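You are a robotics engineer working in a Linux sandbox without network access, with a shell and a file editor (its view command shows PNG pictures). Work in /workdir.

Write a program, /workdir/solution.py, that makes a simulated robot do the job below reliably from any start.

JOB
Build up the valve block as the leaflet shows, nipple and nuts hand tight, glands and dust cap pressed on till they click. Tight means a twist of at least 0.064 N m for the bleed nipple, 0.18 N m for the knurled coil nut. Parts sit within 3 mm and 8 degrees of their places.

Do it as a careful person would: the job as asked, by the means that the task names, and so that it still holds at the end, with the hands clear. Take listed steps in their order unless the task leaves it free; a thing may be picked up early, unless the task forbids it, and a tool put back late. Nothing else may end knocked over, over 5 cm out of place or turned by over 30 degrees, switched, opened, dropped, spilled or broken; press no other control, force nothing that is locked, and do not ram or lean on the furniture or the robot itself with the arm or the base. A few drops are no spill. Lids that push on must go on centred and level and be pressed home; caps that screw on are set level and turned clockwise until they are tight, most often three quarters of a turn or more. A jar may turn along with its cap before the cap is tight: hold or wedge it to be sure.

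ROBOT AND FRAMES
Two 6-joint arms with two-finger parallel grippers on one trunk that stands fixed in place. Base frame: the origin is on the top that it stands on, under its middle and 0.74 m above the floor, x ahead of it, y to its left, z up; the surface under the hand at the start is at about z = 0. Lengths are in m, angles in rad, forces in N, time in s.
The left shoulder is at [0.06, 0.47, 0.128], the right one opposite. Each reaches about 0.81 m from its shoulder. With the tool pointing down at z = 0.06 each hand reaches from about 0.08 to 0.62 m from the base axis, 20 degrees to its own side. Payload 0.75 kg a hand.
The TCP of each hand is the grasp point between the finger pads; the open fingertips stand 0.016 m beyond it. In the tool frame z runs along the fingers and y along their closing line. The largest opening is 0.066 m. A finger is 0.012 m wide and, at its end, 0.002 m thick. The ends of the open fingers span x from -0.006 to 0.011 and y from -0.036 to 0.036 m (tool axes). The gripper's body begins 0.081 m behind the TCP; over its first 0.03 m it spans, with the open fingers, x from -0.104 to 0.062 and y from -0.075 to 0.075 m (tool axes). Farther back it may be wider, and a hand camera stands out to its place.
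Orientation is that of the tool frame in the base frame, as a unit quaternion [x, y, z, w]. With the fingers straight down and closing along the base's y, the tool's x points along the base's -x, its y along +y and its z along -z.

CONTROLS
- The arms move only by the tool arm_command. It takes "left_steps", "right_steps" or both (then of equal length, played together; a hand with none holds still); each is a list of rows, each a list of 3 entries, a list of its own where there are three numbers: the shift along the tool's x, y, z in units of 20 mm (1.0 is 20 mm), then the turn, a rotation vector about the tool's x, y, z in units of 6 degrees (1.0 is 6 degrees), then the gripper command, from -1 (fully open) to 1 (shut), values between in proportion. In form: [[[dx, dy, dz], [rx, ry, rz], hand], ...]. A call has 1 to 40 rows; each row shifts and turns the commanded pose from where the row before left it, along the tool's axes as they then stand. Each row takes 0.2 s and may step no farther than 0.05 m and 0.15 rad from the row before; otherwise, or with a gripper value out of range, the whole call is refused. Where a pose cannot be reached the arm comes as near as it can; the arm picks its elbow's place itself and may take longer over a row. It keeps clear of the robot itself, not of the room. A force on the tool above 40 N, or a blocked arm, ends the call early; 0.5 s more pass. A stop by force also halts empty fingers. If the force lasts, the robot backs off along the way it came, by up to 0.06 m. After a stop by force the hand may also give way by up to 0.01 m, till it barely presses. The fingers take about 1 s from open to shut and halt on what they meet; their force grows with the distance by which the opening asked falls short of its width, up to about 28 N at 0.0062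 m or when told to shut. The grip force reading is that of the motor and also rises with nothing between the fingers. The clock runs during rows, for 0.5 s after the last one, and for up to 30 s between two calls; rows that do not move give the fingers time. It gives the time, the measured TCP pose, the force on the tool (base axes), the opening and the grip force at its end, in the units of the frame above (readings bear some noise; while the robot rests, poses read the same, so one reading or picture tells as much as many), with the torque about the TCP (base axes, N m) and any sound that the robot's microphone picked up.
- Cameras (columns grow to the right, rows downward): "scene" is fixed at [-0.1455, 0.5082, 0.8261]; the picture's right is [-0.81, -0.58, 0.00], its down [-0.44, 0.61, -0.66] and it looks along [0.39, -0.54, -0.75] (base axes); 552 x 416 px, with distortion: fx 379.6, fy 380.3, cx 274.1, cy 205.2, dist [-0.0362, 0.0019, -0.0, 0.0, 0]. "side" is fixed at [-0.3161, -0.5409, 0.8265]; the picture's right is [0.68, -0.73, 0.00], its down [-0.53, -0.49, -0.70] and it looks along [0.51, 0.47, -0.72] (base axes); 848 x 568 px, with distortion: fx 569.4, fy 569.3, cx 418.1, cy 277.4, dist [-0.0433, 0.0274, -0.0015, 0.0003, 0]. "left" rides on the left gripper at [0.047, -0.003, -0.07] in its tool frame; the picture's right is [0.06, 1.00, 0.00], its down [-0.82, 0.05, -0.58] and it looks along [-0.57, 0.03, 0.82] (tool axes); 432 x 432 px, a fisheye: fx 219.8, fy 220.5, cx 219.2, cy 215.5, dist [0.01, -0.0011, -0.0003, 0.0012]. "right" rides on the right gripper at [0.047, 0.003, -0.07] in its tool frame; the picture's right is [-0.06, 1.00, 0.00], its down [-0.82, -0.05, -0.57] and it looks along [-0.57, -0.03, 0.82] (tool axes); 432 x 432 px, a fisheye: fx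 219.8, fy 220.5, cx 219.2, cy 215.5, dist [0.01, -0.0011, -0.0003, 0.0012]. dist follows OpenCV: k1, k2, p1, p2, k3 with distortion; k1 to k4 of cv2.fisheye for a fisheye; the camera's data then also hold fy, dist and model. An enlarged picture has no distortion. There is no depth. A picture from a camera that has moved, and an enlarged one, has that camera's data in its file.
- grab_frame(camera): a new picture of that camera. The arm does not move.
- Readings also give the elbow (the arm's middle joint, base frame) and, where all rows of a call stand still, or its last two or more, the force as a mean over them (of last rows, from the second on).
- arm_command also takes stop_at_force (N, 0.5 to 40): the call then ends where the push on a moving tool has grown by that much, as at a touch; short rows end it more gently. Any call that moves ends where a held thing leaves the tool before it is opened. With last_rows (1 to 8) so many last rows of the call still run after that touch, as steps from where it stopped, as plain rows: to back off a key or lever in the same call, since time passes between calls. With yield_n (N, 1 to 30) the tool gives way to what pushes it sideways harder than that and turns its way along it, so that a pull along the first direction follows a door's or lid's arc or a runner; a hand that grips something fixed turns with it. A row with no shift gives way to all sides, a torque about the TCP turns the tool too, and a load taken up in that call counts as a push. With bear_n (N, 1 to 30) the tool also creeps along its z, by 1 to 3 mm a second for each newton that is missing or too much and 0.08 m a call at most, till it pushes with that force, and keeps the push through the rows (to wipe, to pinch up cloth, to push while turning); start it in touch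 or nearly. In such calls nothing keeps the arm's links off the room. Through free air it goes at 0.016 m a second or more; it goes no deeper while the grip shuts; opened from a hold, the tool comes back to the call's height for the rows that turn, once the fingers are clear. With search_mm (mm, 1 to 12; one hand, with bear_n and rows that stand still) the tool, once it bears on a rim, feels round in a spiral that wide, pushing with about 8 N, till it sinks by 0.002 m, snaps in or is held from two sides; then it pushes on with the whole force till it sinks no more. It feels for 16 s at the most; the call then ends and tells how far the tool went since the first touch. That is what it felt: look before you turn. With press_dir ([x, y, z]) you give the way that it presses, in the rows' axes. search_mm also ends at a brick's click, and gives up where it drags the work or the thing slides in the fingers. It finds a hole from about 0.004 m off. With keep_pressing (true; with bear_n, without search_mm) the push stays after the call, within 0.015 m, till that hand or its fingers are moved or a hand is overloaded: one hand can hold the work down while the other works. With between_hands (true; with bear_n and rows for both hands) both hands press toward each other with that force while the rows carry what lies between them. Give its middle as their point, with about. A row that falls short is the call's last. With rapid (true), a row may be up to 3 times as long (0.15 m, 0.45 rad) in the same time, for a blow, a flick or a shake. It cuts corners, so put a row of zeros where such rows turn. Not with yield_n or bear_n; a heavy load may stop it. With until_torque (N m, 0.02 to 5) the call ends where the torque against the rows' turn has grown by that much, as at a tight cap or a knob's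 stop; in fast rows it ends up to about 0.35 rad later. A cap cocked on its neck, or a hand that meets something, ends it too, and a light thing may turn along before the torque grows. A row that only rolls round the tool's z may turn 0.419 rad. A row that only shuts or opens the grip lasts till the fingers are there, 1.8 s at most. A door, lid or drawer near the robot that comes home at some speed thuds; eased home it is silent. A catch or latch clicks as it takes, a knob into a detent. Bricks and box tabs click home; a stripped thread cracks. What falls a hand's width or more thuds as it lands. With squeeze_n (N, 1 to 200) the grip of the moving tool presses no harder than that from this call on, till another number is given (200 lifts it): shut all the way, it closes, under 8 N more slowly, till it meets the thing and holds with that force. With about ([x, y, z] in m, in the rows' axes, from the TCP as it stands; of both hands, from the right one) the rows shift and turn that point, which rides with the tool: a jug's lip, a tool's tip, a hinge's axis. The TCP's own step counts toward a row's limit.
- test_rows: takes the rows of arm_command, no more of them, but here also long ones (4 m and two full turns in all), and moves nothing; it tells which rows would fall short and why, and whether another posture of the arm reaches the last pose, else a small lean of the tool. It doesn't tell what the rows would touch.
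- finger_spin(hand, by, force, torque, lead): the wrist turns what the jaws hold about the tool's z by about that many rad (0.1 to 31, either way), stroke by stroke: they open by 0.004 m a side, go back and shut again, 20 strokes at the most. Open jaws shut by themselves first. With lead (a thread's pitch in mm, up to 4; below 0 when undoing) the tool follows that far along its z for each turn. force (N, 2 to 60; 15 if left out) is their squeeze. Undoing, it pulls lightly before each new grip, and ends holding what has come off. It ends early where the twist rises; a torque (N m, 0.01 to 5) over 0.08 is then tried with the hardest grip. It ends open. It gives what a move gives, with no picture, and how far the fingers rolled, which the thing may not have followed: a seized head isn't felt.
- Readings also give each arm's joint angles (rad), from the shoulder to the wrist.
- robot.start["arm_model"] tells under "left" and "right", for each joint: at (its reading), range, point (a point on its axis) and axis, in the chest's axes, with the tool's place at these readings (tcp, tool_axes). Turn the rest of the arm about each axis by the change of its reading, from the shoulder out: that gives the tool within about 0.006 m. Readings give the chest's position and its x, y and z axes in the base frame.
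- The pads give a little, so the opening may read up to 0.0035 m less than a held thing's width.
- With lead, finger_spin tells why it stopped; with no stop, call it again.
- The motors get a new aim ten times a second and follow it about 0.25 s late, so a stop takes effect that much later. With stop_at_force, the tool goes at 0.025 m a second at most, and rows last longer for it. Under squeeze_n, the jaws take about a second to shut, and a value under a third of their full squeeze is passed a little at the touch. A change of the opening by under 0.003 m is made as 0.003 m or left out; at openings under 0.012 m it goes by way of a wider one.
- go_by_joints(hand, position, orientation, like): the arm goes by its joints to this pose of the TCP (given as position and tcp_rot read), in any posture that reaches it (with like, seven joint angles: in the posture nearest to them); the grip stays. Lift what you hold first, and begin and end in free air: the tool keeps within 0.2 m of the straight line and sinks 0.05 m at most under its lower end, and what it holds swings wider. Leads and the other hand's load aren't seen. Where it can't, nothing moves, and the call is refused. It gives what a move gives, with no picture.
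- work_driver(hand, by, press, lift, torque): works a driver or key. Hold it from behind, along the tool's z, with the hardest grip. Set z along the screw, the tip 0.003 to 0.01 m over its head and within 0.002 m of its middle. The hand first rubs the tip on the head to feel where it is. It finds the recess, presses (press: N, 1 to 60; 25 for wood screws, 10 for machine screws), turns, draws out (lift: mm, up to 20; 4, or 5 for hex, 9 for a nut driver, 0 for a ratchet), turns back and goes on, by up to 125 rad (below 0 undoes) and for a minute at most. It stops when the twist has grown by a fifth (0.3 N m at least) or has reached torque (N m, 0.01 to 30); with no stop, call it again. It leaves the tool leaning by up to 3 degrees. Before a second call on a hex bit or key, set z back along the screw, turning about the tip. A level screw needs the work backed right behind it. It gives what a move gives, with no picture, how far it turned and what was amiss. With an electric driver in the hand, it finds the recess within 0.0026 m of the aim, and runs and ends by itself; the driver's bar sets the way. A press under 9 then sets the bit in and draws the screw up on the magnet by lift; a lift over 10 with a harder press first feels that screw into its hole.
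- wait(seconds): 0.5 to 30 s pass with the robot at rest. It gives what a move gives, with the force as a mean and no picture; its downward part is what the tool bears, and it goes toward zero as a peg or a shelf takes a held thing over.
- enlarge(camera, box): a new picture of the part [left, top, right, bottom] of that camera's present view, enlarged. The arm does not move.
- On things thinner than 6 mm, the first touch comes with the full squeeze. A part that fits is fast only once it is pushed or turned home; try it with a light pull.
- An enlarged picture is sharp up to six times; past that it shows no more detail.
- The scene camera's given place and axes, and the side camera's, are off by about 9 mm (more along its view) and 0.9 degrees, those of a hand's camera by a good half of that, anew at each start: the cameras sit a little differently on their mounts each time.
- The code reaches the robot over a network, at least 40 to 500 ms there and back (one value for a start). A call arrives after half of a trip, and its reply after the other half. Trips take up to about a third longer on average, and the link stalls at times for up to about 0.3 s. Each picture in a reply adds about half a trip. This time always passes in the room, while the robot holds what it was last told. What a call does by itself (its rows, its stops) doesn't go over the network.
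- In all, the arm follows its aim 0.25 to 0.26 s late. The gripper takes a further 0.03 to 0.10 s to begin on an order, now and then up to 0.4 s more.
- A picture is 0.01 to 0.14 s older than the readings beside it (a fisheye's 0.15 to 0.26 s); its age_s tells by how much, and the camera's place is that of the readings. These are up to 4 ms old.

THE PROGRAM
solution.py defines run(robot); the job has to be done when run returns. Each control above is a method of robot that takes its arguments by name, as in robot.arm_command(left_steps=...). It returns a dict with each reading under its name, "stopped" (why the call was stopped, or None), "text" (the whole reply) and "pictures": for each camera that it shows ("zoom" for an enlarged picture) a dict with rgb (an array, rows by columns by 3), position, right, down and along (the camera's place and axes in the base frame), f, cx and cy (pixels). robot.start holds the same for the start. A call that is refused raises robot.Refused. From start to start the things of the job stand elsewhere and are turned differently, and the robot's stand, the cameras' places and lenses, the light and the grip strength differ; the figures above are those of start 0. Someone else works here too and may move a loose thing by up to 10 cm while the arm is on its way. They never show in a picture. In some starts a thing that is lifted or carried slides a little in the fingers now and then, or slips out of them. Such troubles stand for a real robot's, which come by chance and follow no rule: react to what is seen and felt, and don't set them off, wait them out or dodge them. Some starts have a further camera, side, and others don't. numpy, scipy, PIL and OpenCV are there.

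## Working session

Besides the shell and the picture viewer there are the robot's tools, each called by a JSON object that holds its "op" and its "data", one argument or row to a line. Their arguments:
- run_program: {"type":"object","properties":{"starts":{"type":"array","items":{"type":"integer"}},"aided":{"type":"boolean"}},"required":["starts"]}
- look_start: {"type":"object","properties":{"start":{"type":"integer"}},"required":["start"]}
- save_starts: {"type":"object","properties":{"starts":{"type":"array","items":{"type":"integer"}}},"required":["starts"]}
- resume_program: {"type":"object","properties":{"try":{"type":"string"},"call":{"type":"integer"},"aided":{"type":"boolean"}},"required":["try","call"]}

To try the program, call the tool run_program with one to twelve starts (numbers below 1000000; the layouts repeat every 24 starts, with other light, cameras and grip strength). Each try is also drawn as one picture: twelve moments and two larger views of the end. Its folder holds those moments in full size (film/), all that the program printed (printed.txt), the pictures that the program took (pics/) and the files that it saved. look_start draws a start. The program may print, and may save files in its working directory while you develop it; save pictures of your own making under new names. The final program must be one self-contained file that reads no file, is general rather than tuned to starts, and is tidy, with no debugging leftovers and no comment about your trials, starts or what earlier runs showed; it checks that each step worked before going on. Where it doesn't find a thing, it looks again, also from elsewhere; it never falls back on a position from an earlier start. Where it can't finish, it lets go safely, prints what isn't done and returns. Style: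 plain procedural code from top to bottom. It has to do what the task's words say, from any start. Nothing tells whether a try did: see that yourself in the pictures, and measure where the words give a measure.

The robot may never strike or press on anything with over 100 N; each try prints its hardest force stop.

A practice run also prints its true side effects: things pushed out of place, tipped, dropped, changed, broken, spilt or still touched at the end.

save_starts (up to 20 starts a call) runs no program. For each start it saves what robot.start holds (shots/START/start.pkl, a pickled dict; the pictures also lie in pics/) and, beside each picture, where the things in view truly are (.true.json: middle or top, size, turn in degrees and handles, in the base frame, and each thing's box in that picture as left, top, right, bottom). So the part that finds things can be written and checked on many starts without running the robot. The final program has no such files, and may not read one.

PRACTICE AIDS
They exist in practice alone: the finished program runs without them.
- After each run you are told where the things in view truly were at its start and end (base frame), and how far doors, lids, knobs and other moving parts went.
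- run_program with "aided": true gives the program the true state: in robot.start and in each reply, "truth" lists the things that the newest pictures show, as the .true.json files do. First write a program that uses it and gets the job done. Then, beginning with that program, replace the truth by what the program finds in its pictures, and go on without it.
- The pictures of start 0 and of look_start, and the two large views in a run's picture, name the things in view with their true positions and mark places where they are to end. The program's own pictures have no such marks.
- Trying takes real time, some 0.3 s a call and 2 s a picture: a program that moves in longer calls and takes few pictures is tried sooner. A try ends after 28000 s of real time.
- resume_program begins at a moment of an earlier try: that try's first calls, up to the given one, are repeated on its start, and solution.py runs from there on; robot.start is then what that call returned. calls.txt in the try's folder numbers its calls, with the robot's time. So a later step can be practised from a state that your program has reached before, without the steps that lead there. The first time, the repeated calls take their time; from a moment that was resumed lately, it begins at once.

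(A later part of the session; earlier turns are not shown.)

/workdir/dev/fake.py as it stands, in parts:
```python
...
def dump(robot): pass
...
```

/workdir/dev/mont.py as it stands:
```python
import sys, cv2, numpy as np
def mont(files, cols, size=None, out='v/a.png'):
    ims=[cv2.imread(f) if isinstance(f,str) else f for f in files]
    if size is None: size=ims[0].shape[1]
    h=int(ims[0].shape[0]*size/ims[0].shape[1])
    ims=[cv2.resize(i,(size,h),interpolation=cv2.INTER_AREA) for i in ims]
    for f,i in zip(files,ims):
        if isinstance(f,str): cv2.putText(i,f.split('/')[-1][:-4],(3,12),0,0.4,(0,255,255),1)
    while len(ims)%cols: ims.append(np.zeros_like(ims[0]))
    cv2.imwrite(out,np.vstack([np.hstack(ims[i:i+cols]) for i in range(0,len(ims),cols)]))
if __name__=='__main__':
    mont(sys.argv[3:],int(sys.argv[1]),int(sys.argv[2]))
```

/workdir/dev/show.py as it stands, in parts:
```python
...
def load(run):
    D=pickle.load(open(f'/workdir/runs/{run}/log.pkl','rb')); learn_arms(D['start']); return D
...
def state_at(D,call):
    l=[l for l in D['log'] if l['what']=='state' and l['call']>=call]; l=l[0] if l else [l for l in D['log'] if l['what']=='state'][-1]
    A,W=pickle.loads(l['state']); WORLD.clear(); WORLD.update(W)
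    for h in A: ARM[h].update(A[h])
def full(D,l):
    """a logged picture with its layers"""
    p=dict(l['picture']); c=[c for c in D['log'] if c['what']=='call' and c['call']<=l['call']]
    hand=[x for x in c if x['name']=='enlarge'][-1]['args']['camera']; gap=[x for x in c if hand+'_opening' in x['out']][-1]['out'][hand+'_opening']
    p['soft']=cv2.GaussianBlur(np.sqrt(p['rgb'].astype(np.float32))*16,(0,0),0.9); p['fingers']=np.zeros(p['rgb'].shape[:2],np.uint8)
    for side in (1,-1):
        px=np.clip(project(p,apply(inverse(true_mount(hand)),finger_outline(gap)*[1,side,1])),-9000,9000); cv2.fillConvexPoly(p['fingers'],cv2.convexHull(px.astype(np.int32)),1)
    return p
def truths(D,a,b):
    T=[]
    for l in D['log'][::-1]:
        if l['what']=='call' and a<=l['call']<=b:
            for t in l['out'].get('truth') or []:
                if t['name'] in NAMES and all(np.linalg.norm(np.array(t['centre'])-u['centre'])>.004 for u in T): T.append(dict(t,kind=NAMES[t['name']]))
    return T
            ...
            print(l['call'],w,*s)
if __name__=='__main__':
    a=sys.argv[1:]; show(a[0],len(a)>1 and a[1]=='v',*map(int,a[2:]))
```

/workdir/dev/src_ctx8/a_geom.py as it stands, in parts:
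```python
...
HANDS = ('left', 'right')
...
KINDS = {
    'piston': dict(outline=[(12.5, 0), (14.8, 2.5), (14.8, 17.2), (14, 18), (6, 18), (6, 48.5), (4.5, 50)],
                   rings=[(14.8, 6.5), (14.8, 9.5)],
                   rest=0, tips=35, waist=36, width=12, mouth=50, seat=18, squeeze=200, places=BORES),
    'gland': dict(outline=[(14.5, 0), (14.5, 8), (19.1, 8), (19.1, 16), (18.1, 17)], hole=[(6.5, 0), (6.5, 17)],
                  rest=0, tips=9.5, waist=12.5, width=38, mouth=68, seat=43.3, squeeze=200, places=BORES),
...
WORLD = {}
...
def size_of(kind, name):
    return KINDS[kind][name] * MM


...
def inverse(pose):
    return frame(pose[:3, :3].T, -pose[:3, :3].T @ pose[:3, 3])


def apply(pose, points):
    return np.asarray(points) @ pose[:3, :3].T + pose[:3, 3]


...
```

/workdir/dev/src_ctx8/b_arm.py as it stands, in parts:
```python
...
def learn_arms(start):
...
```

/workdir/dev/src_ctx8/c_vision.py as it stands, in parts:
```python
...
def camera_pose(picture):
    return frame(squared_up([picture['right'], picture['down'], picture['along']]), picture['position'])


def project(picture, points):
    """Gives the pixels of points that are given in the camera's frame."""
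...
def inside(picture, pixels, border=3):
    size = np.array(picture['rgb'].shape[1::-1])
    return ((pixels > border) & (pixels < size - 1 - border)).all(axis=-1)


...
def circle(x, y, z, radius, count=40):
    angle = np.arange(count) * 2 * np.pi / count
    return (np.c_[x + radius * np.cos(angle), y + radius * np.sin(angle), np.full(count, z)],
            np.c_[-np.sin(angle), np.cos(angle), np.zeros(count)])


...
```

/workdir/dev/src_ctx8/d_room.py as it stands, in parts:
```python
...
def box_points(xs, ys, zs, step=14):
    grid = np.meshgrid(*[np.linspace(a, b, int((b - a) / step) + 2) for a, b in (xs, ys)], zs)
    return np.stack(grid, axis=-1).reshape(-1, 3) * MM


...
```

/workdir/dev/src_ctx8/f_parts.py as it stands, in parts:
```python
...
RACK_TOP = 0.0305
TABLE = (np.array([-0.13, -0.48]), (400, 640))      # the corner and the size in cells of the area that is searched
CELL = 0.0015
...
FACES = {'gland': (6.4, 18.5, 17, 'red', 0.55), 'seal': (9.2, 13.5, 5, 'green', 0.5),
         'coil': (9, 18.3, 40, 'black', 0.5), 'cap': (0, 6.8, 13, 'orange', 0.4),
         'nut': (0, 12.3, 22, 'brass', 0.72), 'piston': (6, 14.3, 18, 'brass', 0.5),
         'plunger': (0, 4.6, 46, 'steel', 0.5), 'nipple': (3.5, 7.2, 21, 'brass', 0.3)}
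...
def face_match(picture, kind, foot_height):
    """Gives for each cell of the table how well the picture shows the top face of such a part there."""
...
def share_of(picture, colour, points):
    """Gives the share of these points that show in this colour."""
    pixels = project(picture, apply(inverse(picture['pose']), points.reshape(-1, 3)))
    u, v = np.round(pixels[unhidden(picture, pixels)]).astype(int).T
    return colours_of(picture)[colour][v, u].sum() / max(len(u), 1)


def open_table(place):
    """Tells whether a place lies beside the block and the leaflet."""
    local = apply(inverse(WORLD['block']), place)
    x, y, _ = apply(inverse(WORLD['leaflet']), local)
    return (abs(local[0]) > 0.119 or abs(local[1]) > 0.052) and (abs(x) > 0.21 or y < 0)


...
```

View /workdir/v/a.png

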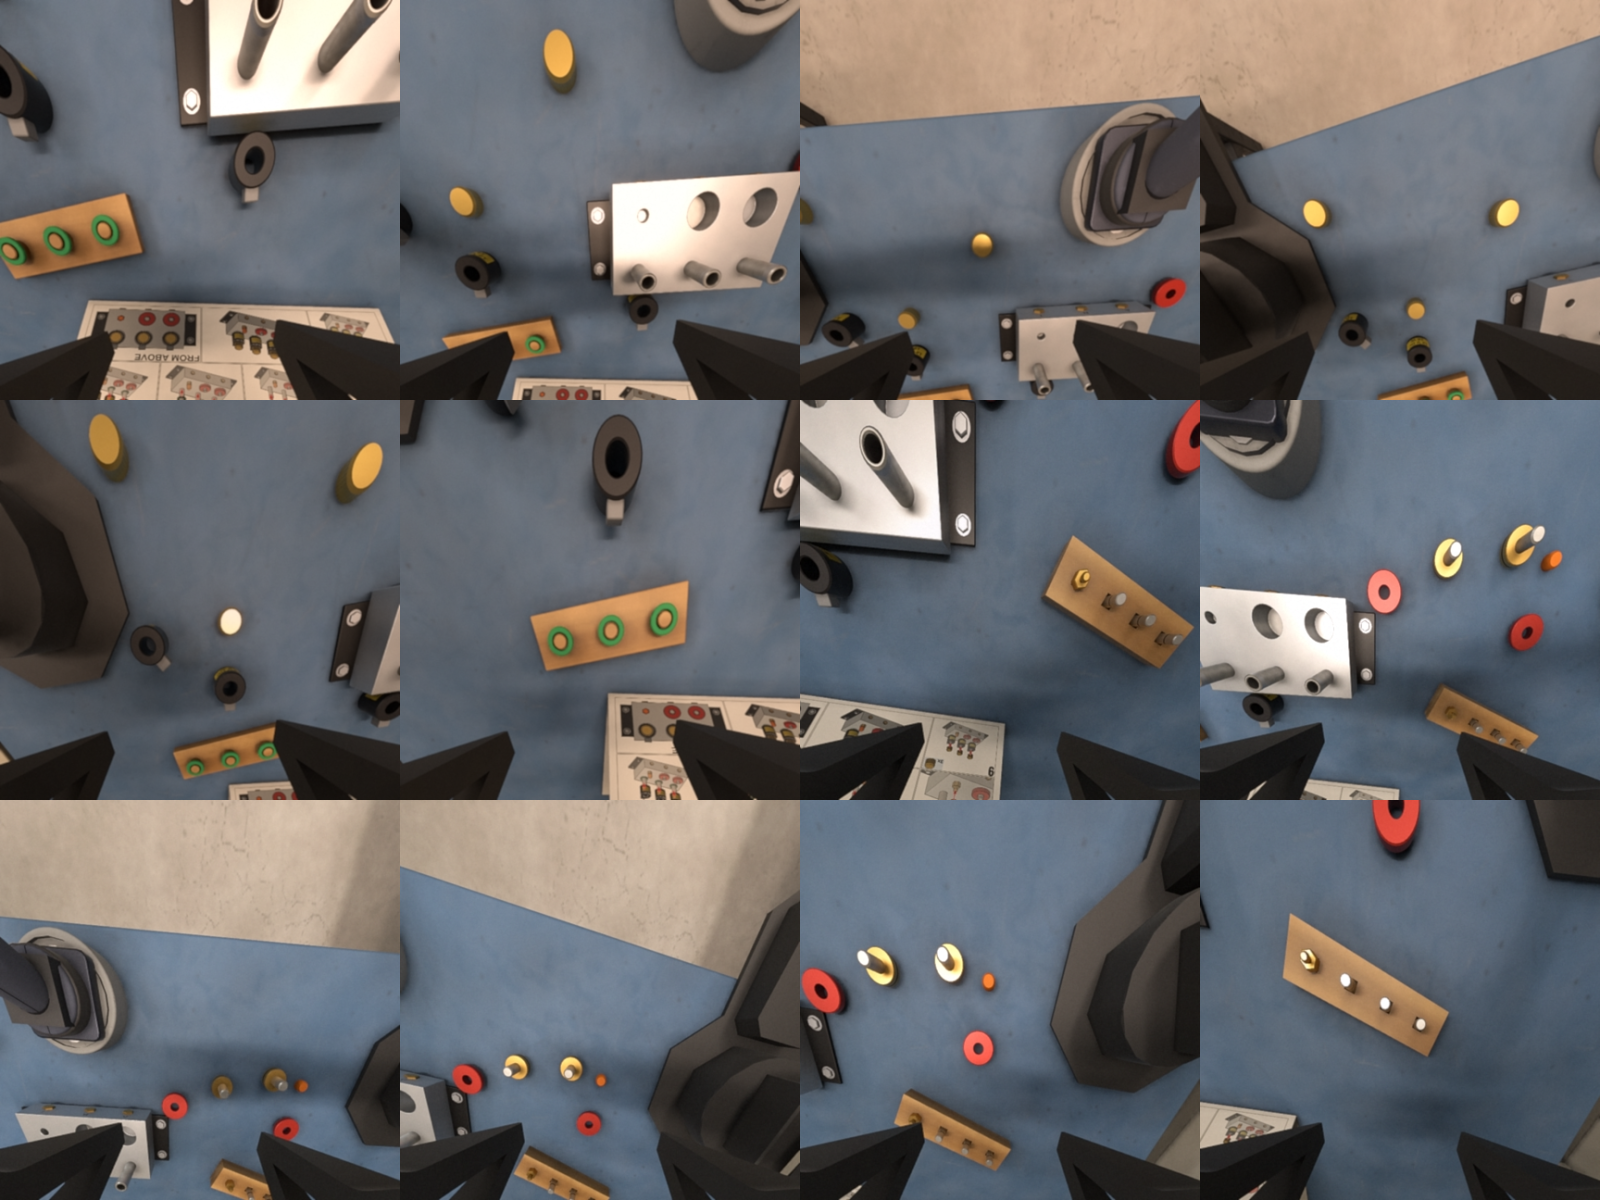

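```bash
cd /workdir && cat > t66.py <<'E'
import sys; sys.path.insert(0,'/workdir/dev')
from show import *
import os
np.set_printoptions(precision=2)
def table(rgb):
    hue,depth,light=cv2.split(cv2.cvtColor(cv2.GaussianBlur(rgb,(0,0),.7),cv2.COLOR_RGB2HSV)); b=(hue>95)&(hue<120)&(depth>45)&(light>50)
    m=np.median(rgb[b],axis=0); return m,b.mean()
out={}
for r in sorted(glob.glob('runs/01[578]_*/log.pkl')):
    run=r.split('/')[1]; D=load(run); state_at(D,0); S=[l for l in D['log'] if l['what']=='survey'][:12]
    out[run]=dict(pics=[dict(full(D,l),hand=l['hand']) for l in S],start=D['start'],world=pickle.loads(pickle.dumps(dict(WORLD))),truth=truths(D,0,S[-1]['call']+1))
    for p in out[run]['pics']: del p['soft']
    s=run[2:]
    for h in HANDS:
        m0,_=table(D['start']['pictures'][h]['rgb']); M=np.array([table(l['picture']['rgb'])[0] for l in S if l['hand']==h]); R=M/M[:,1:2]
        s+=' | %s %s %s sd%s G%3.0f-%3.0f'%(h[0],(m0/m0[1])[::2],np.median(R,0)[::2],R.std(0)[::2],M[:,1].min(),M[:,1].max())
    print(s)
pickle.dump(out,open('surveys.pkl','wb'))
E
python3 t66.py
```

```text
5_start0 | l [0.82 1.22] [0.83 1.21] sd[0.   0.01] G 92-113 | r [0.81 1.2 ] [0.82 1.19] sd[0.   0.01] G 90-122
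5_start1 | l [0.75 1.32] [0.77 1.3 ] sd[0.01 0.01] G 92-105 | r [0.74 1.31] [0.75 1.31] sd[0.01 0.  ] G 87-113
5_start10 | l [0.78 1.22] [0.81 1.21] sd[0.01 0.01] G103-117 | r [0.84 1.19] [0.85 1.18] sd[0.01 0.  ] G 79- 97
5_start12 | l [0.83 1.17] [0.83 1.18] sd[0.01 0.01] G 92-109 | r [0.82 1.19] [0.83 1.18] sd[0.01 0.01] G 91-110
5_start13 | l [0.81 1.27] [0.81 1.27] sd[0.01 0.01] G 96-122 | r [0.8  1.25] [0.81 1.26] sd[0.   0.01] G 96-112
5_start2 | l [0.77 1.27] [0.78 1.26] sd[0.01 0.01] G101-110 | r [0.76 1.28] [0.77 1.27] sd[0.   0.01] G102-117
5_start3 | l [0.8  1.21] [0.79 1.22] sd[0.01 0.  ] G 89-118 | r [0.77 1.27] [0.76 1.26] sd[0.01 0.01] G 83-101
5_start4 | l [0.79 1.18] [0.81 1.16] sd[0.   0.01] G 99-118 | r [0.84 1.18] [0.86 1.18] sd[0.01 0.01] G 94-122
5_start5 | l [0.85 1.2 ] [0.85 1.2 ] sd[0.01 0.  ] G102-126 | r [0.84 1.18] [0.84 1.18] sd[0.01 0.01] G 88-109
5_start6 | l [0.81 1.24] [0.84 1.22] sd[0.01 0.01] G105-114 | r [0.81 1.24] [0.82 1.23] sd[0.01 0.01] G 87-123
5_start8 | l [0.79 1.29] [0.8  1.29] sd[0.01 0.01] G 75- 88 | r [0.79 1.31] [0.8  1.29] sd[0.01 0.01] G 95-114
5_start9 | l [0.84 1.25] [0.86 1.24] sd[0.01 0.01] G 81-107 | r [0.77 1.32] [0.78 1.32] sd[0. 0.] G101-123
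7_start0 | l [0.82 1.22] [0.83 1.21] sd[0.01 0.  ] G 92-113 | r [0.81 1.2 ] [0.82 1.2 ] sd[0.01 0.01] G 92-121
7_start2 | l [0.77 1.27] [0.78 1.26] sd[0.01 0.01] G101-110 | r [0.76 1.28] [0.77 1.27] sd[0.   0.01] G102-117
7_start4 | l [0.79 1.18] [0.82 1.17] sd[0.01 0.01] G 99-118 | r [0.84 1.18] [0.86 1.18] sd[0.01 0.01] G 95-122
7_start5 | l [0.85 1.2 ] [0.84 1.19] sd[0.01 0.01] G 89-110 | r [0.84 1.18] [0.84 1.18] sd[0.01 0.01] G 77- 95
7_start7 | l [0.79 1.2 ] [0.79 1.21] sd[0.   0.01] G102-125 | r [0.77 1.23] [0.77 1.24] sd[0.01 0.01] G 91-113
7_start9 | l [0.84 1.25] [0.86 1.25] sd[0.01 0.01] G 82-107 | r [0.77 1.32] [0.78 1.32] sd[0.   0.01] G101-123
8_start24 | l [0.86 1.15] [0.86 1.15] sd[0.01 0.01] G 97-120 | r [0.89 1.12] [0.9  1.11] sd[0. 0.] G 87-104
8_start25 | l [0.79 1.22] [0.81 1.22] sd[0.01 0.01] G 94-109 | r [0.78 1.25] [0.79 1.26] sd[0.   0.01] G 78-110
8_start27 | l [0.82 1.2 ] [0.82 1.23] sd[0.   0.01] G 87-120 | r [0.8  1.27] [0.8 1.3] sd[0.   0.01] G 77-122
8_start29 | l [0.8  1.21] [0.8  1.21] sd[0.01 0.01] G125-150 | r [0.8  1.19] [0.81 1.19] sd[0.01 0.01] G 90-136
8_start30 | l [0.76 1.3 ] [0.77 1.28] sd[0.   0.01] G113-132 | r [0.77 1.26] [0.79 1.27] sd[0.01 0.01] G 90-126
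8_start31 | l [0.78 1.26] [0.77 1.27] sd[0.01 0.  ] G 92-115 | r [0.8  1.26] [0.79 1.27] sd[0.01 0.01] G 87-111
8_start32 | l [0.79 1.21] [0.81 1.19] sd[0.01 0.01] G109-119 | r [0.76 1.26] [0.77 1.25] sd[0.   0.01] G 91-112
8_start33 | l [0.79 1.22] [0.81 1.2 ] sd[0.01 0.01] G 90-105 | r [0.82 1.21] [0.84 1.19] sd[0.   0.01] G 96-107
8_start34 | l [0.8  1.21] [0.82 1.2 ] sd[0.01 0.01] G 79- 86 | r [0.82 1.2 ] [0.82 1.2 ] sd[0.01 0.  ] G 75- 92
```

{"op": "save_starts", "data": {
  "starts": [48,49,50,51,52,53,54,55,56,57,58,59,60,61,72,73,74,75,76,77]
}}

```text
shots/48: start.pkl, pics/000_scene.true.json, pics/000_right.true.json, pics/000_left.true.json, pics/000_side.true.json
shots/49: start.pkl, pics/000_scene.true.json, pics/000_right.true.json, pics/000_left.true.json, pics/000_side.true.json
shots/50: start.pkl, pics/000_scene.true.json, pics/000_right.true.json, pics/000_left.true.json, pics/000_side.true.json
shots/51: start.pkl, pics/000_scene.true.json, pics/000_right.true.json, pics/000_left.true.json, pics/000_side.true.json
shots/52: start.pkl, pics/000_scene.true.json, pics/000_right.true.json, pics/000_left.true.json, pics/000_side.true.json
shots/53: start.pkl, pics/000_scene.true.json, pics/000_right.true.json, pics/000_left.true.json, pics/000_side.true.json
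shots/54: start.pkl, pics/000_scene.true.json, pics/000_right.true.json, pics/000_left.true.json, pics/000_side.true.json
shots/55: start.pkl, pics/000_scene.true.json, pics/000_right.true.json, pics/000_left.true.json, pics/000_side.true.json
shots/56: start.pkl, pics/000_scene.true.json, pics/000_right.true.json, pics/000_left.true.json, pics/000_side.true.json
shots/57: start.pkl, pics/000_scene.true.json, pics/000_right.true.json, pics/000_left.true.json, pics/000_side.true.json
shots/58: start.pkl, pics/000_scene.true.json, pics/000_right.true.json, pics/000_left.true.json, pics/000_side.true.json
shots/59: start.pkl, pics/000_scene.true.json, pics/000_right.true.json, pics/000_left.true.json, pics/000_side.true.json
shots/60: start.pkl, pics/000_scene.true.json, pics/000_right.true.json, pics/000_left.true.json, pics/000_side.true.json
shots/61: start.pkl, pics/000_scene.true.json, pics/000_right.true.json, pics/000_left.true.json, pics/000_side.true.json
shots/72: start.pkl, pics/000_scene.true.json, pics/000_right.true.json, pics/000_left.true.json, pics/000_side.true.json
shots/73: start.pkl, pics/000_scene.true.json, pics/000_right.true.json, pics/000_left.true.json, pics/000_side.true.json
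shots/74: start.pkl, pics/000_scene.true.json, pics/000_right.true.json, pics/000_left.true.json, pics/000_side.true.json
shots/75: start.pkl, pics/000_scene.true.json, pics/000_right.true.json, pics/000_left.true.json, pics/000_side.true.json
shots/76: start.pkl, pics/000_scene.true.json, pics/000_right.true.json, pics/000_left.true.json, pics/000_side.true.json
shots/77: start.pkl, pics/000_scene.true.json, pics/000_right.true.json, pics/000_left.true.json, pics/000_side.true.json
```

{"op": "save_starts", "data": {
  "starts": [78,79,80,81,82,83,84,85,96,97,98,99,100,101,102,103,104,105,106,107]
}}

```text
shots/78: start.pkl, pics/000_scene.true.json, pics/000_right.true.json, pics/000_left.true.json, pics/000_side.true.json
shots/79: start.pkl, pics/000_scene.true.json, pics/000_right.true.json, pics/000_left.true.json, pics/000_side.true.json
shots/80: start.pkl, pics/000_scene.true.json, pics/000_right.true.json, pics/000_left.true.json, pics/000_side.true.json
shots/81: start.pkl, pics/000_scene.true.json, pics/000_right.true.json, pics/000_left.true.json, pics/000_side.true.json
shots/82: start.pkl, pics/000_scene.true.json, pics/000_right.true.json, pics/000_left.true.json, pics/000_side.true.json
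shots/83: start.pkl, pics/000_scene.true.json, pics/000_right.true.json, pics/000_left.true.json, pics/000_side.true.json
shots/84: start.pkl, pics/000_scene.true.json, pics/000_right.true.json, pics/000_left.true.json, pics/000_side.true.json
shots/85: start.pkl, pics/000_scene.true.json, pics/000_right.true.json, pics/000_left.true.json, pics/000_side.true.json
shots/96: start.pkl, pics/000_scene.true.json, pics/000_right.true.json, pics/000_left.true.json, pics/000_side.true.json
shots/97: start.pkl, pics/000_scene.true.json, pics/000_right.true.json, pics/000_left.true.json, pics/000_side.true.json
shots/98: start.pkl, pics/000_scene.true.json, pics/000_right.true.json, pics/000_left.true.json, pics/000_side.true.json
shots/99: start.pkl, pics/000_scene.true.json, pics/000_right.true.json, pics/000_left.true.json, pics/000_side.true.json
shots/100: start.pkl, pics/000_scene.true.json, pics/000_right.true.json, pics/000_left.true.json, pics/000_side.true.json
shots/101: start.pkl, pics/000_scene.true.json, pics/000_right.true.json, pics/000_left.true.json, pics/000_side.true.json
shots/102: start.pkl, pics/000_scene.true.json, pics/000_right.true.json, pics/000_left.true.json, pics/000_side.true.json
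shots/103: start.pkl, pics/000_scene.true.json, pics/000_right.true.json, pics/000_left.true.json, pics/000_side.true.json
shots/104: start.pkl, pics/000_scene.true.json, pics/000_right.true.json, pics/000_left.true.json, pics/000_side.true.json
shots/105: start.pkl, pics/000_scene.true.json, pics/000_right.true.json, pics/000_left.true.json, pics/000_side.true.json
shots/106: start.pkl, pics/000_scene.true.json, pics/000_right.true.json, pics/000_left.true.json, pics/000_side.true.json
shots/107: start.pkl, pics/000_scene.true.json, pics/000_right.true.json, pics/000_left.true.json, pics/000_side.true.json
```

```bash
cd /workdir && cat > t67.py <<'E'
import sys; sys.path.insert(0,'/workdir/dev')
from show import *
from mont import mont
import os
np.set_printoptions(precision=2)
R=[];ims=[]
for n in sorted(map(int,os.listdir('shots'))):
    S=pickle.load(open(f'shots/{n}/start.pkl','rb'))
    for h,side in zip(HANDS,(1,-1)):
        p=S['pictures'][h]; g=box_points((20,320),(60*side,330*side)[::side],[0],6); px=project(p,apply(inverse(camera_pose(p)),g)); ok=inside(p,px); u,v=np.round(px[ok]).astype(int).T
        c=cv2.GaussianBlur(p['rgb'],(0,0),1.5)[v,u].astype(float)+1; rr=np.median(c/c[:,1:2],axis=0)
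        hue,depth,light=cv2.split(cv2.cvtColor(cv2.GaussianBlur(p['rgb'],(0,0),.7),cv2.COLOR_RGB2HSV)); b=(hue>95)&(hue<120)&(depth>45)&(light>50); m=np.median(p['rgb'][b],axis=0)
        R.append((n,side,rr[0],rr[2],np.median(c[:,1]),m[0]/m[1],m[2]/m[1],ok.mean()))
        ims.append(p['rgb'][...,::-1].copy())
R=np.array(R); print(len(R)); print(np.percentile(R[:,2:],[0,2,10,50,90,98,100],axis=0)); print(np.abs(R[:,2:4]-R[:,5:7]).max(0))
o=np.argsort(R[:,3]-R[:,2]); o2=np.argsort(R[:,4]); I=[*o[:3],*o[-3:],*o2[:3],*o2[-3:]]; print(R[I,:5])
mont([ims[i] for i in I],6,280)
E
python3 t67.py
```

```text
108
[[  0.75   1.04  88.5    0.73   1.09   0.34]
 [  0.77   1.09  97.     0.75   1.13   0.45]
 [  0.79   1.13 103.7    0.77   1.16   0.51]
 [  0.83   1.19 117.     0.81   1.22   0.61]
 [  0.87   1.25 134.3    0.85   1.28   0.83]
 [  0.92   1.29 149.44   0.88   1.31   0.86]
 [  0.96   1.3  153.     0.9    1.32   0.97]]
[0.06 0.06]
[[ 52.     1.     0.96   1.04 129.  ]
 [ 80.     1.     0.92   1.08 115.  ]
 [ 57.     1.     0.95   1.13 107.  ]
 [  9.    -1.     0.79   1.3  121.5 ]
 [  1.     1.     0.78   1.28 118.  ]
 [  1.    -1.     0.76   1.3  101.  ]
 [ 10.    -1.     0.85   1.18  88.5 ]
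 [ 82.     1.     0.81   1.26  96.  ]
 [105.    -1.     0.86   1.19  97.  ]
 [103.    -1.     0.85   1.17 150.  ]
 [ 59.    -1.     0.87   1.11 153.  ]
 [ 77.    -1.     0.83   1.15 153.  ]]
```

View /workdir/v/a.png

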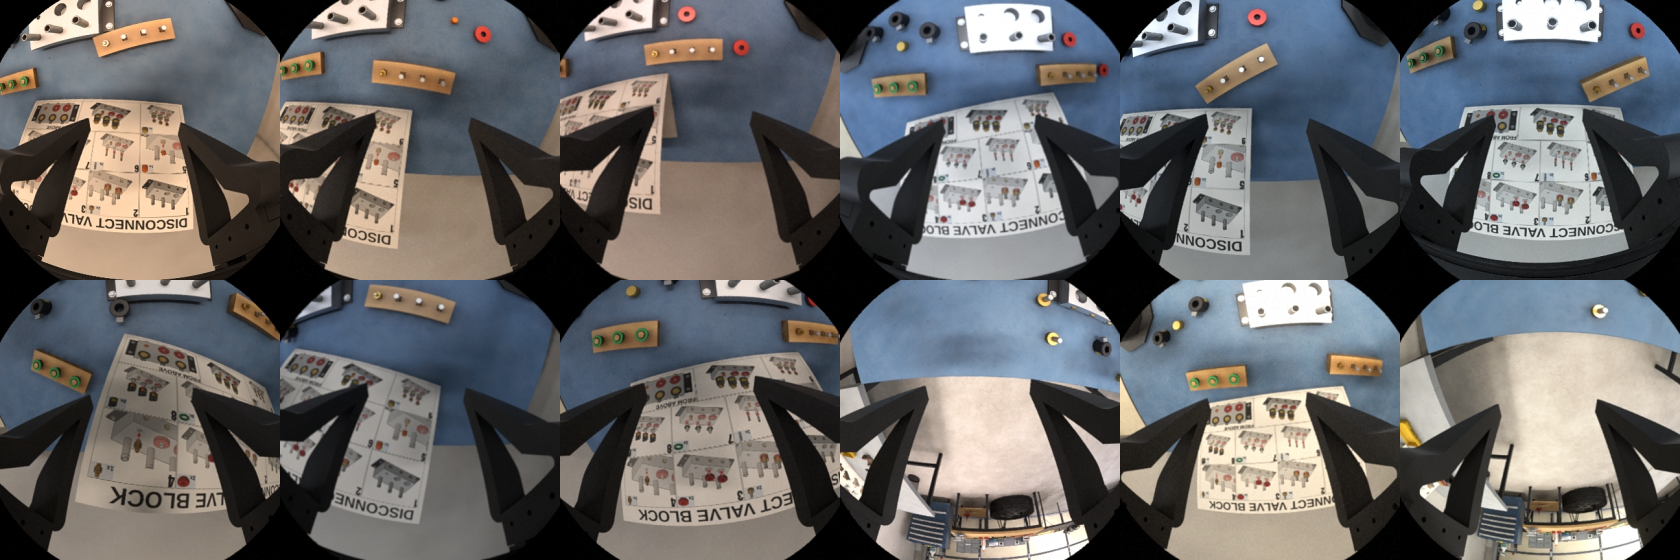

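```bash
cd /workdir && cat > t68.py <<'E'
import sys; sys.path.insert(0,'/workdir/dev')
from show import *
import show
from multiprocessing import Pool
cv2.setNumThreads(1); np.set_printoptions(precision=2)
S=pickle.load(open('surveys.pkl','rb')); S={k:v for k,v in S.items() if not k.startswith('017') or k.endswith('7')}
def table_colour(picture):
    top=cv2.GaussianBlur(picture['rgb'],(0,0),1.5)[10:150,80:350].reshape(-1,3)+1.0
    top=top[top[:,1]>45]
    blueness=top[:,2]/top[:,0]
    return np.median(top[blueness>np.percentile(blueness,70)],axis=0)
def one(a):
    run,mode=a; s=S[run]; learn_arms(s['start']); P=[]
    for p in s['pics']:
        c=table_colour(s['start']['pictures'][p['hand']]); g=np.array([.79,1,1.25])*c[1]/c
        if mode==0: g=np.ones(3)
        if mode==2: g=g*(112/c[1])**.7
        rgb=np.clip(p['rgb']*g,0,255).astype(np.uint8); rgb[p['rgb'].min(2)>245]=255
        P.append(dict(p,rgb=rgb,soft=cv2.GaussianBlur(np.sqrt(rgb.astype(np.float32))*16,(0,0),0.9)))
    WORLD.clear(); WORLD.update(s['world']); true=[(p['kind'],p['pose'][:2,3]) for p in s['world']['parts'] if not p.get('fell')]
    true+=[(t['kind'],np.array(t['centre'][:2])) for t in s['truth'] if t['kind']=='coil' and run=='018_start24']
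    out={}
    for kind in FACES:
        rest=size_of(kind,'rest'); matches=np.array([face_match(p,kind,rest) for p in P]); nearby=np.array([cv2.dilate(m,np.ones((3,3))) for m in matches]); second,best=np.sort(nearby,axis=0)[-2:]
        both=(2*best+np.where(second<0,.6*best,second))/3+.1*matches.max(axis=0); peaks=np.argwhere((both==cv2.dilate(both,np.ones((15,15))))&(both>.15)); T=[];Fa=[0]
        order=list(FACES)
        for v,u in peaks:
            f=np.r_[TABLE[0]+np.array([u,v])*CELL,rest]; near=[k for k,x in true if np.linalg.norm(x-f[:2])<.02]
            if any(k==kind and np.linalg.norm(x-f[:2])<.009 for k,x in true): T.append(both[v,u])
            elif open_table(f) and not any(order.index(k)<=order.index(kind) for k in near):
                if rest and max(share_of(P[i],'wood',circle(*f[:2],RACK_TOP,.017)[0]) for i in np.argsort(-nearby[:,v,u])[:2])<=.45: continue
                Fa.append(both[v,u])
        T=sorted(T)[::-1]+[0,0,0]; out[kind]=(T[len(KINDS[kind]['places'])-1],max(Fa))
    return out
if __name__=='__main__':
    C=np.array([table_colour(s['start']['pictures'][h]) for s in S.values() for h in HANDS]); print(np.median(C/C[:,1:2],0),np.percentile(C[:,1],[0,50,100]))
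    for mode in (0,1,2):
        R=Pool(2).map(one,[(r,mode) for r in S],1); print('mode',mode)
        for k in FACES:
            t=np.array([r[k] for r in R]); print('  %-8s thr %.2f true'%(k,FACES[k][4]),np.sort(t[:,0])[:4],'false',np.sort(t[:,1])[-4:],'margin',np.sort(t[:,0]-t[:,1])[:3])
E
time python3 t68.py
```

```text
[0.8  1.   1.23] [ 82.  109.5 143. ]multiprocessing.pool.RemoteTraceback: 
"""
Traceback (most recent call last):
  File "/workdir/t68.py", line 20, in one
    WORLD.clear(); WORLD.update(s['world']); true=[(p['kind'],p['pose'][:2,3]) for p in s['world']['parts'] if not p.get('fell')]
                                                              ~^^^^^^^^
KeyError: 'pose'
"""

The above exception was the direct cause of the following exception:

Traceback (most recent call last):
  File "/workdir/t68.py", line 38, in <module>
    R=Pool(2).map(one,[(r,mode) for r in S],1); print('mode',mode)
KeyError: 'pose'

real	2m8.557s
user	4m10.687s
sys	0m1.697s
```

```bash
cd /workdir && sed -i "s/true=\[(p\['kind'\],p\['pose'\]\[:2,3\])/true=[(p['kind'],p['foot'][:2] if 'foot' in p else p['pose'][:2,3])/; s/\[.79,1,1.25\]/[.8,1,1.23]/; s/(112\/c/(110\/c/" t68.py && time python3 t68.py
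```

```text
[0.8  1.   1.23] [ 82.  109.5 143. ]
mode 0
  gland    thr 0.55 true [0.98 0.99 0.99 0.99] false [0. 0. 0. 0.] margin [0.98 0.99 0.99]
  seal     thr 0.50 true [0.65 0.76 0.77 0.8 ] false [0. 0. 0. 0.] margin [0.65 0.76 0.77]
  coil     thr 0.50 true [0.25 0.65 0.73 0.75] false [0.28 0.29 0.29 0.3 ] margin [-0.02  0.39  0.49]
  cap      thr 0.40 true [0.72 0.74 0.76 0.77] false [0.27 0.29 0.38 0.44] margin [0.45 0.49 0.55]
  nut      thr 0.72 true [0.   0.   0.86 0.88] false [0.73 0.73 0.93 0.95] margin [-0.95 -0.93  0.17]
  piston   thr 0.50 true [0.53 0.58 0.6  0.6 ] false [0.37 0.37 0.46 0.46] margin [0.13 0.2  0.24]
  plunger  thr 0.50 true [0.   0.   0.65 0.71] false [0.24 0.26 0.3  0.86] margin [-0.86 -0.16  0.39]
  nipple   thr 0.30 true [0.5  0.51 0.52 0.52] false [0.35 0.39 0.43 0.45] margin [0.1  0.11 0.18]
mode 1
  gland    thr 0.55 true [0.98 0.99 1.   1.  ] false [0. 0. 0. 0.] margin [0.98 0.99 1.  ]
  seal     thr 0.50 true [0.76 0.76 0.8  0.8 ] false [0. 0. 0. 0.] margin [0.76 0.76 0.8 ]
  coil     thr 0.50 true [0.7  0.72 0.78 0.78] false [0.28 0.29 0.29 0.3 ] margin [0.44 0.47 0.52]
  cap      thr 0.40 true [0.74 0.77 0.77 0.78] false [0.   0.   0.16 0.19] margin [0.59 0.65 0.74]
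  nut      thr 0.72 true [0.   0.   0.84 0.86] false [0.73 0.74 0.95 1.01] margin [-1.01 -0.95  0.13]
  piston   thr 0.50 true [0.53 0.57 0.59 0.6 ] false [0.37 0.37 0.48 0.49] margin [0.14 0.19 0.2 ]
  plunger  thr 0.50 true [0.   0.   0.65 0.73] false [0.26 0.26 0.27 0.9 ] margin [-0.9   0.    0.39]
  nipple   thr 0.30 true [0.5  0.51 0.51 0.52] false [0.39 0.43 0.45 0.58] margin [-0.   0.1  0.1]
Still running in the background as job /tmp/bash_jobs.1000/c15494a549aa (pid 25967).
```

```bash
tail -9 /tmp/bash_jobs.1000/c15494a549aa/stdout; cd /workdir; python3 - <<'E'
import pickle
from collections import Counter
S=pickle.load(open('surveys.pkl','rb'))
for k,s in S.items():
    c=Counter(p['kind'] for p in s['world']['parts'])
    if sum(c.values())!=18 or k.startswith('015'): print(k,len(s['world']['parts']),[(p['kind'],(p['foot'][:2]*1000).round()) for p in s['world']['parts'] if p['kind']=='nut'] if k[:3]=='015' else '')
E
cd dev; python3 stat.py 'TROUBLE|SURVEY|a!|e[0-9.]+/[-+][0-9]+ .*e[0-9.]+/[-+][0-9]+ .*\| h|SEEN.*SEEN.*SEEN' 018_start25 018_start27 018_start29 018_start30 018_start31 018_start32 018_start33 018_start34 | cut -c1-420
```

```text
mode 2
  gland    thr 0.55 true [0.99 0.99 1.   1.  ] false [0. 0. 0. 0.] margin [0.99 0.99 1.  ]
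  seal     thr 0.50 true [0.76 0.76 0.8  0.82] false [0. 0. 0. 0.] margin [0.76 0.76 0.8 ]
  coil     thr 0.50 true [0.7  0.73 0.78 0.78] false [0.28 0.29 0.3  0.3 ] margin [0.44 0.48 0.5 ]
  cap      thr 0.40 true [0.74 0.76 0.78 0.78] false [0.21 0.21 0.24 0.24] margin [0.56 0.6  0.6 ]
  nut      thr 0.72 true [0.   0.   0.81 0.86] false [0.74 0.75 0.95 1.01] margin [-1.01 -0.95  0.16]
  piston   thr 0.50 true [0.58 0.59 0.62 0.62] false [0.37 0.39 0.48 0.49] margin [0.15 0.2  0.22]
  plunger  thr 0.50 true [0.   0.   0.65 0.73] false [0.26 0.27 0.3  0.89] margin [-0.89  0.    0.35]
  nipple   thr 0.30 true [0.5  0.51 0.52 0.52] false [0.4  0.43 0.46 0.49] margin [0.09 0.1  0.1 ]
015_start0 18 [('nut', array([  46., -145.])), ('nut', array([  -0., -346.])), ('nut', array([ 129., -259.]))]
015_start1 18 [('nut', array([  50., -213.])), ('nut', array([ 132., -160.])), ('nut', array([ 142., -355.]))]
015_start10 18 [('nut', array([ 51., -82.])), ('nut', array([  -6., -218.])), ('nut', array([ 116., -287.]))]
015_start12 18 [('nut', array([160., 275.])), ('nut', array([281., 320.])), ('nut', array([317., 153.]))]
015_start13 18 [('nut', array([  -3., -276.])), ('nut', array([  63., -194.])), ('nut', array([ 177., -211.]))]
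015_start2 17 [('nut', array([   7., -181.])), ('nut', array([ 149., -356.]))]
015_start3 18 [('nut', array([134.,  89.])), ('nut', array([141., 160.])), ('nut', array([255., 247.]))]
015_start4 18 [('nut', array([  51., -154.])), ('nut', array([  94., -250.])), ('nut', array([  12., -235.]))]
015_start5 18 [('nut', array([281., 257.])), ('nut', array([278.,  94.])), ('nut', array([207., 180.]))]
015_start6 18 [('nut', array([ 60., -59.])), ('nut', array([  46., -292.])), ('nut', array([  13., -128.]))]
015_start8 18 [('nut', array([ -21., -265.])), ('nut', array([ -19., -122.])), ('nut', array([  45., -277.]))]
015_start9 16 [('nut', array([ 170., -262.])), ('nut', array([ -12., -221.]))]
25   69 survey SURVEY18 
25  369 cap [334 cap look0.81 d3 l l+0.00 c0.4 dn1/-0 w9 | h0.31(1,-2,-0) a! e0.7/+1 e1.4/-3 e1.2/-4 snap SEEN(m1.31 c1.0 dz+0) 
25  491 plunger [438 plunger look0.87 d7 l l-0.12 c0.5 dn0/+0 w9 | h0.64(-1,0,0) e0.3/+1 e1.0/-2 e0.3/-3 | h0.65(-0,0,0) e0.6/+1 e0.5/+0 e0.3/-1 e1.8/-8 SEEN(m1.21 c1.0 dz+1) 
25  929 nut SEEN(m0.68 c0.5 dz-1 y-0) [825 nut look0.91 d2 r l+0.00 c0.9 dn1/-0 w25 | h0.71(1,1,-0) e1.0/-1 e1.2/-1 e1.2/-1 e1.2/-1 pull+0.3 SEEN(m1.26 c1.0 dz+5) turned 22.4 tw 0.36 SEEN(m1.29 c1.0 dz+1) 
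25 1050 nut SEEN(m0.62 c0.5 dz-1 y-0) [937 nut look0.77 d4 r l+0.12 c1.8 dn1/-1 w25 | h0.68(2,1,0) e0.5/-1 e0.5/-1 e0.5/-1 e0.5/-1 pull+0.2 SEEN(m1.29 c1.0 dz+6) turned 22.2 tw 0.36 SEEN(m1.26 c1.0 dz+1) 
27   69 survey SURVEY18 
27  892 nut SEEN(m0.58 c0.4 dz-1 y+1) [777 nut look0.71 d2 l l+0.00 c0.5 dn1/+0 w25 | h0.66(-0,1,0) e0.3/-1 e0.3/-1 e0.3/-1 pull+1.0 SEEN(m1.25 c1.0 dz+6) turned 22.7 tw 0.36 SEEN(m1.21 c1.0 dz-0) 
27 1010 nut SEEN(m0.46 c0.5 dz-0 y-4) [900 nut look0.99 d1 l l-0.12 c1.7 dn1/+0 w25 | h0.79(0,1,0) e0.6/-1 e0.5/-1 e0.6/-1 e0.6/-1 pull+0.0 SEEN(m1.27 c1.0 dz+6) turned 22.4 tw 0.29 SEEN(m1.26 c1.0 dz-0) 
29   69 survey SURVEY18 
29  939 nut SEEN(m0.57 c0.4 dz+1 y+3) [814 nut look0.98 d0 l l+0.00 c0.5 dn1/+1 w25 | h0.75(-0,1,0) e0.5/-0 e0.5/-0 e0.6/-0 e0.7/-0 pull-0.0 SEEN(m1.25 c1.0 dz+6) turned 22.9 tw 0.36 SEEN(m1.21 c1.0 dz-0) 
29 1064 nut SEEN(m0.57 c0.4 dz+2 y+1) [947 nut look0.96 d3 l l+0.00 c0.5 dn1/-0 w24 | h0.71(-0,1,0) e0.4/-0 e0.3/-0 e0.4/-0 e0.4/-0 pull+1.0 SEEN(m1.30 c1.0 dz+6) turned 22.3 tw 0.34 SEEN(m1.30 c1.0 dz-0) 
30   69 survey SURVEY18 
30  205 gland [168 gland look0.92 d1 l l+0.00 c1.0 dn1/-1 w37 | h0.57(0,-1,-1) a! e0.3/-2 e0.6/-5 snap SEEN(m1.57 c1.0 dz-0) 
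30  938 nut SEEN(m0.60 c0.4 dz-0 y-4) [825 nut look0.98 d1 r l+0.00 c0.7 dn1/+1 w24 | h0.77(1,1,-0) e0.9/-1 e0.9/-1 e0.8/-1 e0.8/-1 pull+0.1 SEEN(m1.34 c1.0 dz+5) turned 22.6 tw 0.31 SEEN(m1.20 c1.0 dz+0) 
30 1067 nut SEEN(m0.60 c0.4 dz+0 y-1) [946 nut look0.94 d1 r l-0.25 c2.0 dn2/-1 w24 | h0.72(1,1,-1) e0.5/-1 e0.5/-1 e0.6/-1 e0.6/-1 pull+0.1 SEEN(m1.33 c1.0 dz+6) turned 22.6 tw 0.37 SEEN(m1.23 c1.0 dz+1) 
31   69 survey SURVEY18 
31  649 coil [562 coil look0.82 d3 TROUBLE@572 the fingers missed it SEEN(m0.32 c0.4 dz+1 y+4) SEEN(m0.28 c0.2 dz-0 y+1) SURVEY6 [619 coil look0.74 d0 l l+0.00 c0.4 dn1/-0 w37 | h0.70(0,-2,0) e0.5/-2 e0.8/-3 SEEN(m1.30 c1.0 dz+2 y+1) 
31  955 nut SEEN(m0.60 c0.6 dz-0 y-1) [838 nut look0.97 d3 l l+0.00 c0.5 dn0/-1 w25 | h0.75(1,-0,-1) e1.1/-1 e1.1/-1 e1.0/-1 e1.3/-3 pull+0.1 SEEN(m1.29 c1.0 dz+6) turned 22.8 tw 0.37 SEEN(m1.27 c1.0 dz+0) 
31 1074 nut SEEN(m0.64 c0.5 dz+2 y-3) [963 nut look0.96 d4 l l+0.00 c0.5 dn0/+0 w25 | h0.78(1,-0,0) e0.6/-0 e0.5/-0 e0.5/-1 e0.8/-5 pull+0.1 SEEN(m1.33 c1.0 dz+6) turned 22.3 tw 0.32 SEEN(m1.25 c1.0 dz-0) 
32   69 survey SURVEY18 
32  682 coil [598 coil look0.81 d2 TROUBLE@604 it has been moved SEEN(m0.47 c0.7 dz+1 y+157) SEEN(m0.32 c0.6 dz-2 y-101) SURVEY5 [651 coil look0.78 d1 r l+0.37 c3.8 dn1/-0 w37 | h0.75(1,-0,-0) e0.8/+0 e0.4/-3 SEEN(m1.41 c1.0 dz+1 y+4) 
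32  835 nut [726 nut look0.97 d0 r l+0.00 c0.4 dn1/+1 w24 | h0.79(1,1,0) a! e0.4/+1 e1.2/-1 e1.3/-1 e1.4/-1 e1.3/-2 pull+0.0 SEEN(m1.31 c1.0 dz+6) turned 22.1 tw 0.38 SEEN(m1.22 c1.0 dz+1) 
32  959 nut SEEN(m0.67 c0.5 dz+1 y-3) [843 nut look0.93 d1 r l+0.00 c0.5 dn1/-0 w24 | h0.74(1,1,0) e1.0/-1 e1.1/-1 e1.1/-1 e1.2/-1 pull+0.1 SEEN(m1.30 c1.0 dz+6) turned 22.5 tw 0.35 SEEN(m1.21 c1.0 dz+1) 
32 1086 nut SEEN(m0.66 c0.5 dz-0 y+0) [967 nut look0.95 d1 r l+0.00 c0.7 dn1/-1 w25 | h0.77(1,1,0) e1.0/-0 e1.0/-1 e1.0/-1 e1.1/-3 pull+0.1 SEEN(m1.28 c1.0 dz+6) turned 23.2 tw 0.31 SEEN(m1.28 c1.0 dz+0) 
33   69 survey SURVEY18 
33  995 nut SEEN(m0.61 c0.4 dz+2 y-2) [878 nut look0.90 d1 r l+0.00 c0.5 dn1/+1 w25 | h0.71(0,1,-0) e0.3/+1 e0.7/-1 e0.7/-1 e0.7/-1 pull+0.1 SEEN(m1.22 c1.0 dz+6) turned 22.3 tw 0.30 SEEN(m1.31 c1.0 dz+1) 
33 1120 nut SEEN(m0.65 c0.5 dz-1 y-1) [1003 nut look0.95 d1 r l+0.00 c0.5 dn0/-1 w25 | h0.73(-0,1,-0) e1.1/-1 e1.0/-1 e0.8/-1 e1.4/-5 pull+0.4 SEEN(m1.30 c1.0 dz+6) turned 22.8 tw 0.35 SEEN(m1.22 c1.0 dz+1) 
34   69 survey SURVEY18 
34  318 gland [174 gland look0.81 d0 l l+0.00 c0.7 dn2/-0 w36 TROUBLE@181  6 : the held thing left the too SEEN(m0.28 c0.0 dz+2) SEEN(m0.34 c0.0 dz+3) SURVEY15 [230 gland look0.79 d1 l l+0.00 c0.7 dn0/-1 w37 TROUBLE@239  7 : the held thing left the too SEEN(m0.29 c0.0 dz+3) SEEN(m0.34 c0.0 dz+3) SURVEY15 [288 gland look0.80 d0 l l+0.00 c0.7 dn1/-1 w36 | h0.70(1,-1,0) e1.4/-2 e1.6/-7 snap SEEN(m1.43 c1.0 dz+0) 
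34 1025 nut SEEN(m0.61 c0.4 dz+1 y-0) [912 nut look0.98 d2 r l+0.00 c0.5 dn1/-1 w24 | h0.67(1,1,0) e0.5/-1 e0.5/-1 e0.5/-1 e0.5/-1 pull+0.2 SEEN(m1.33 c1.0 dz+6) turned 22.2 tw 0.40 SEEN(m1.28 c1.0 dz+0) 
34 1141 nut SEEN(m0.65 c0.6 dz-0 y-3) [1033 nut look0.91 d0 r l+0.00 c1.3 dn2/+1 w25 | h0.75(1,1,0) e0.9/-1 e0.9/-1 e0.8/-1 e0.8/-1 pull+0.1 SEEN(m1.32 c1.0 dz+6) turned 22.4 tw 0.48 SEEN(m1.28 c1.0 dz+1) 
```

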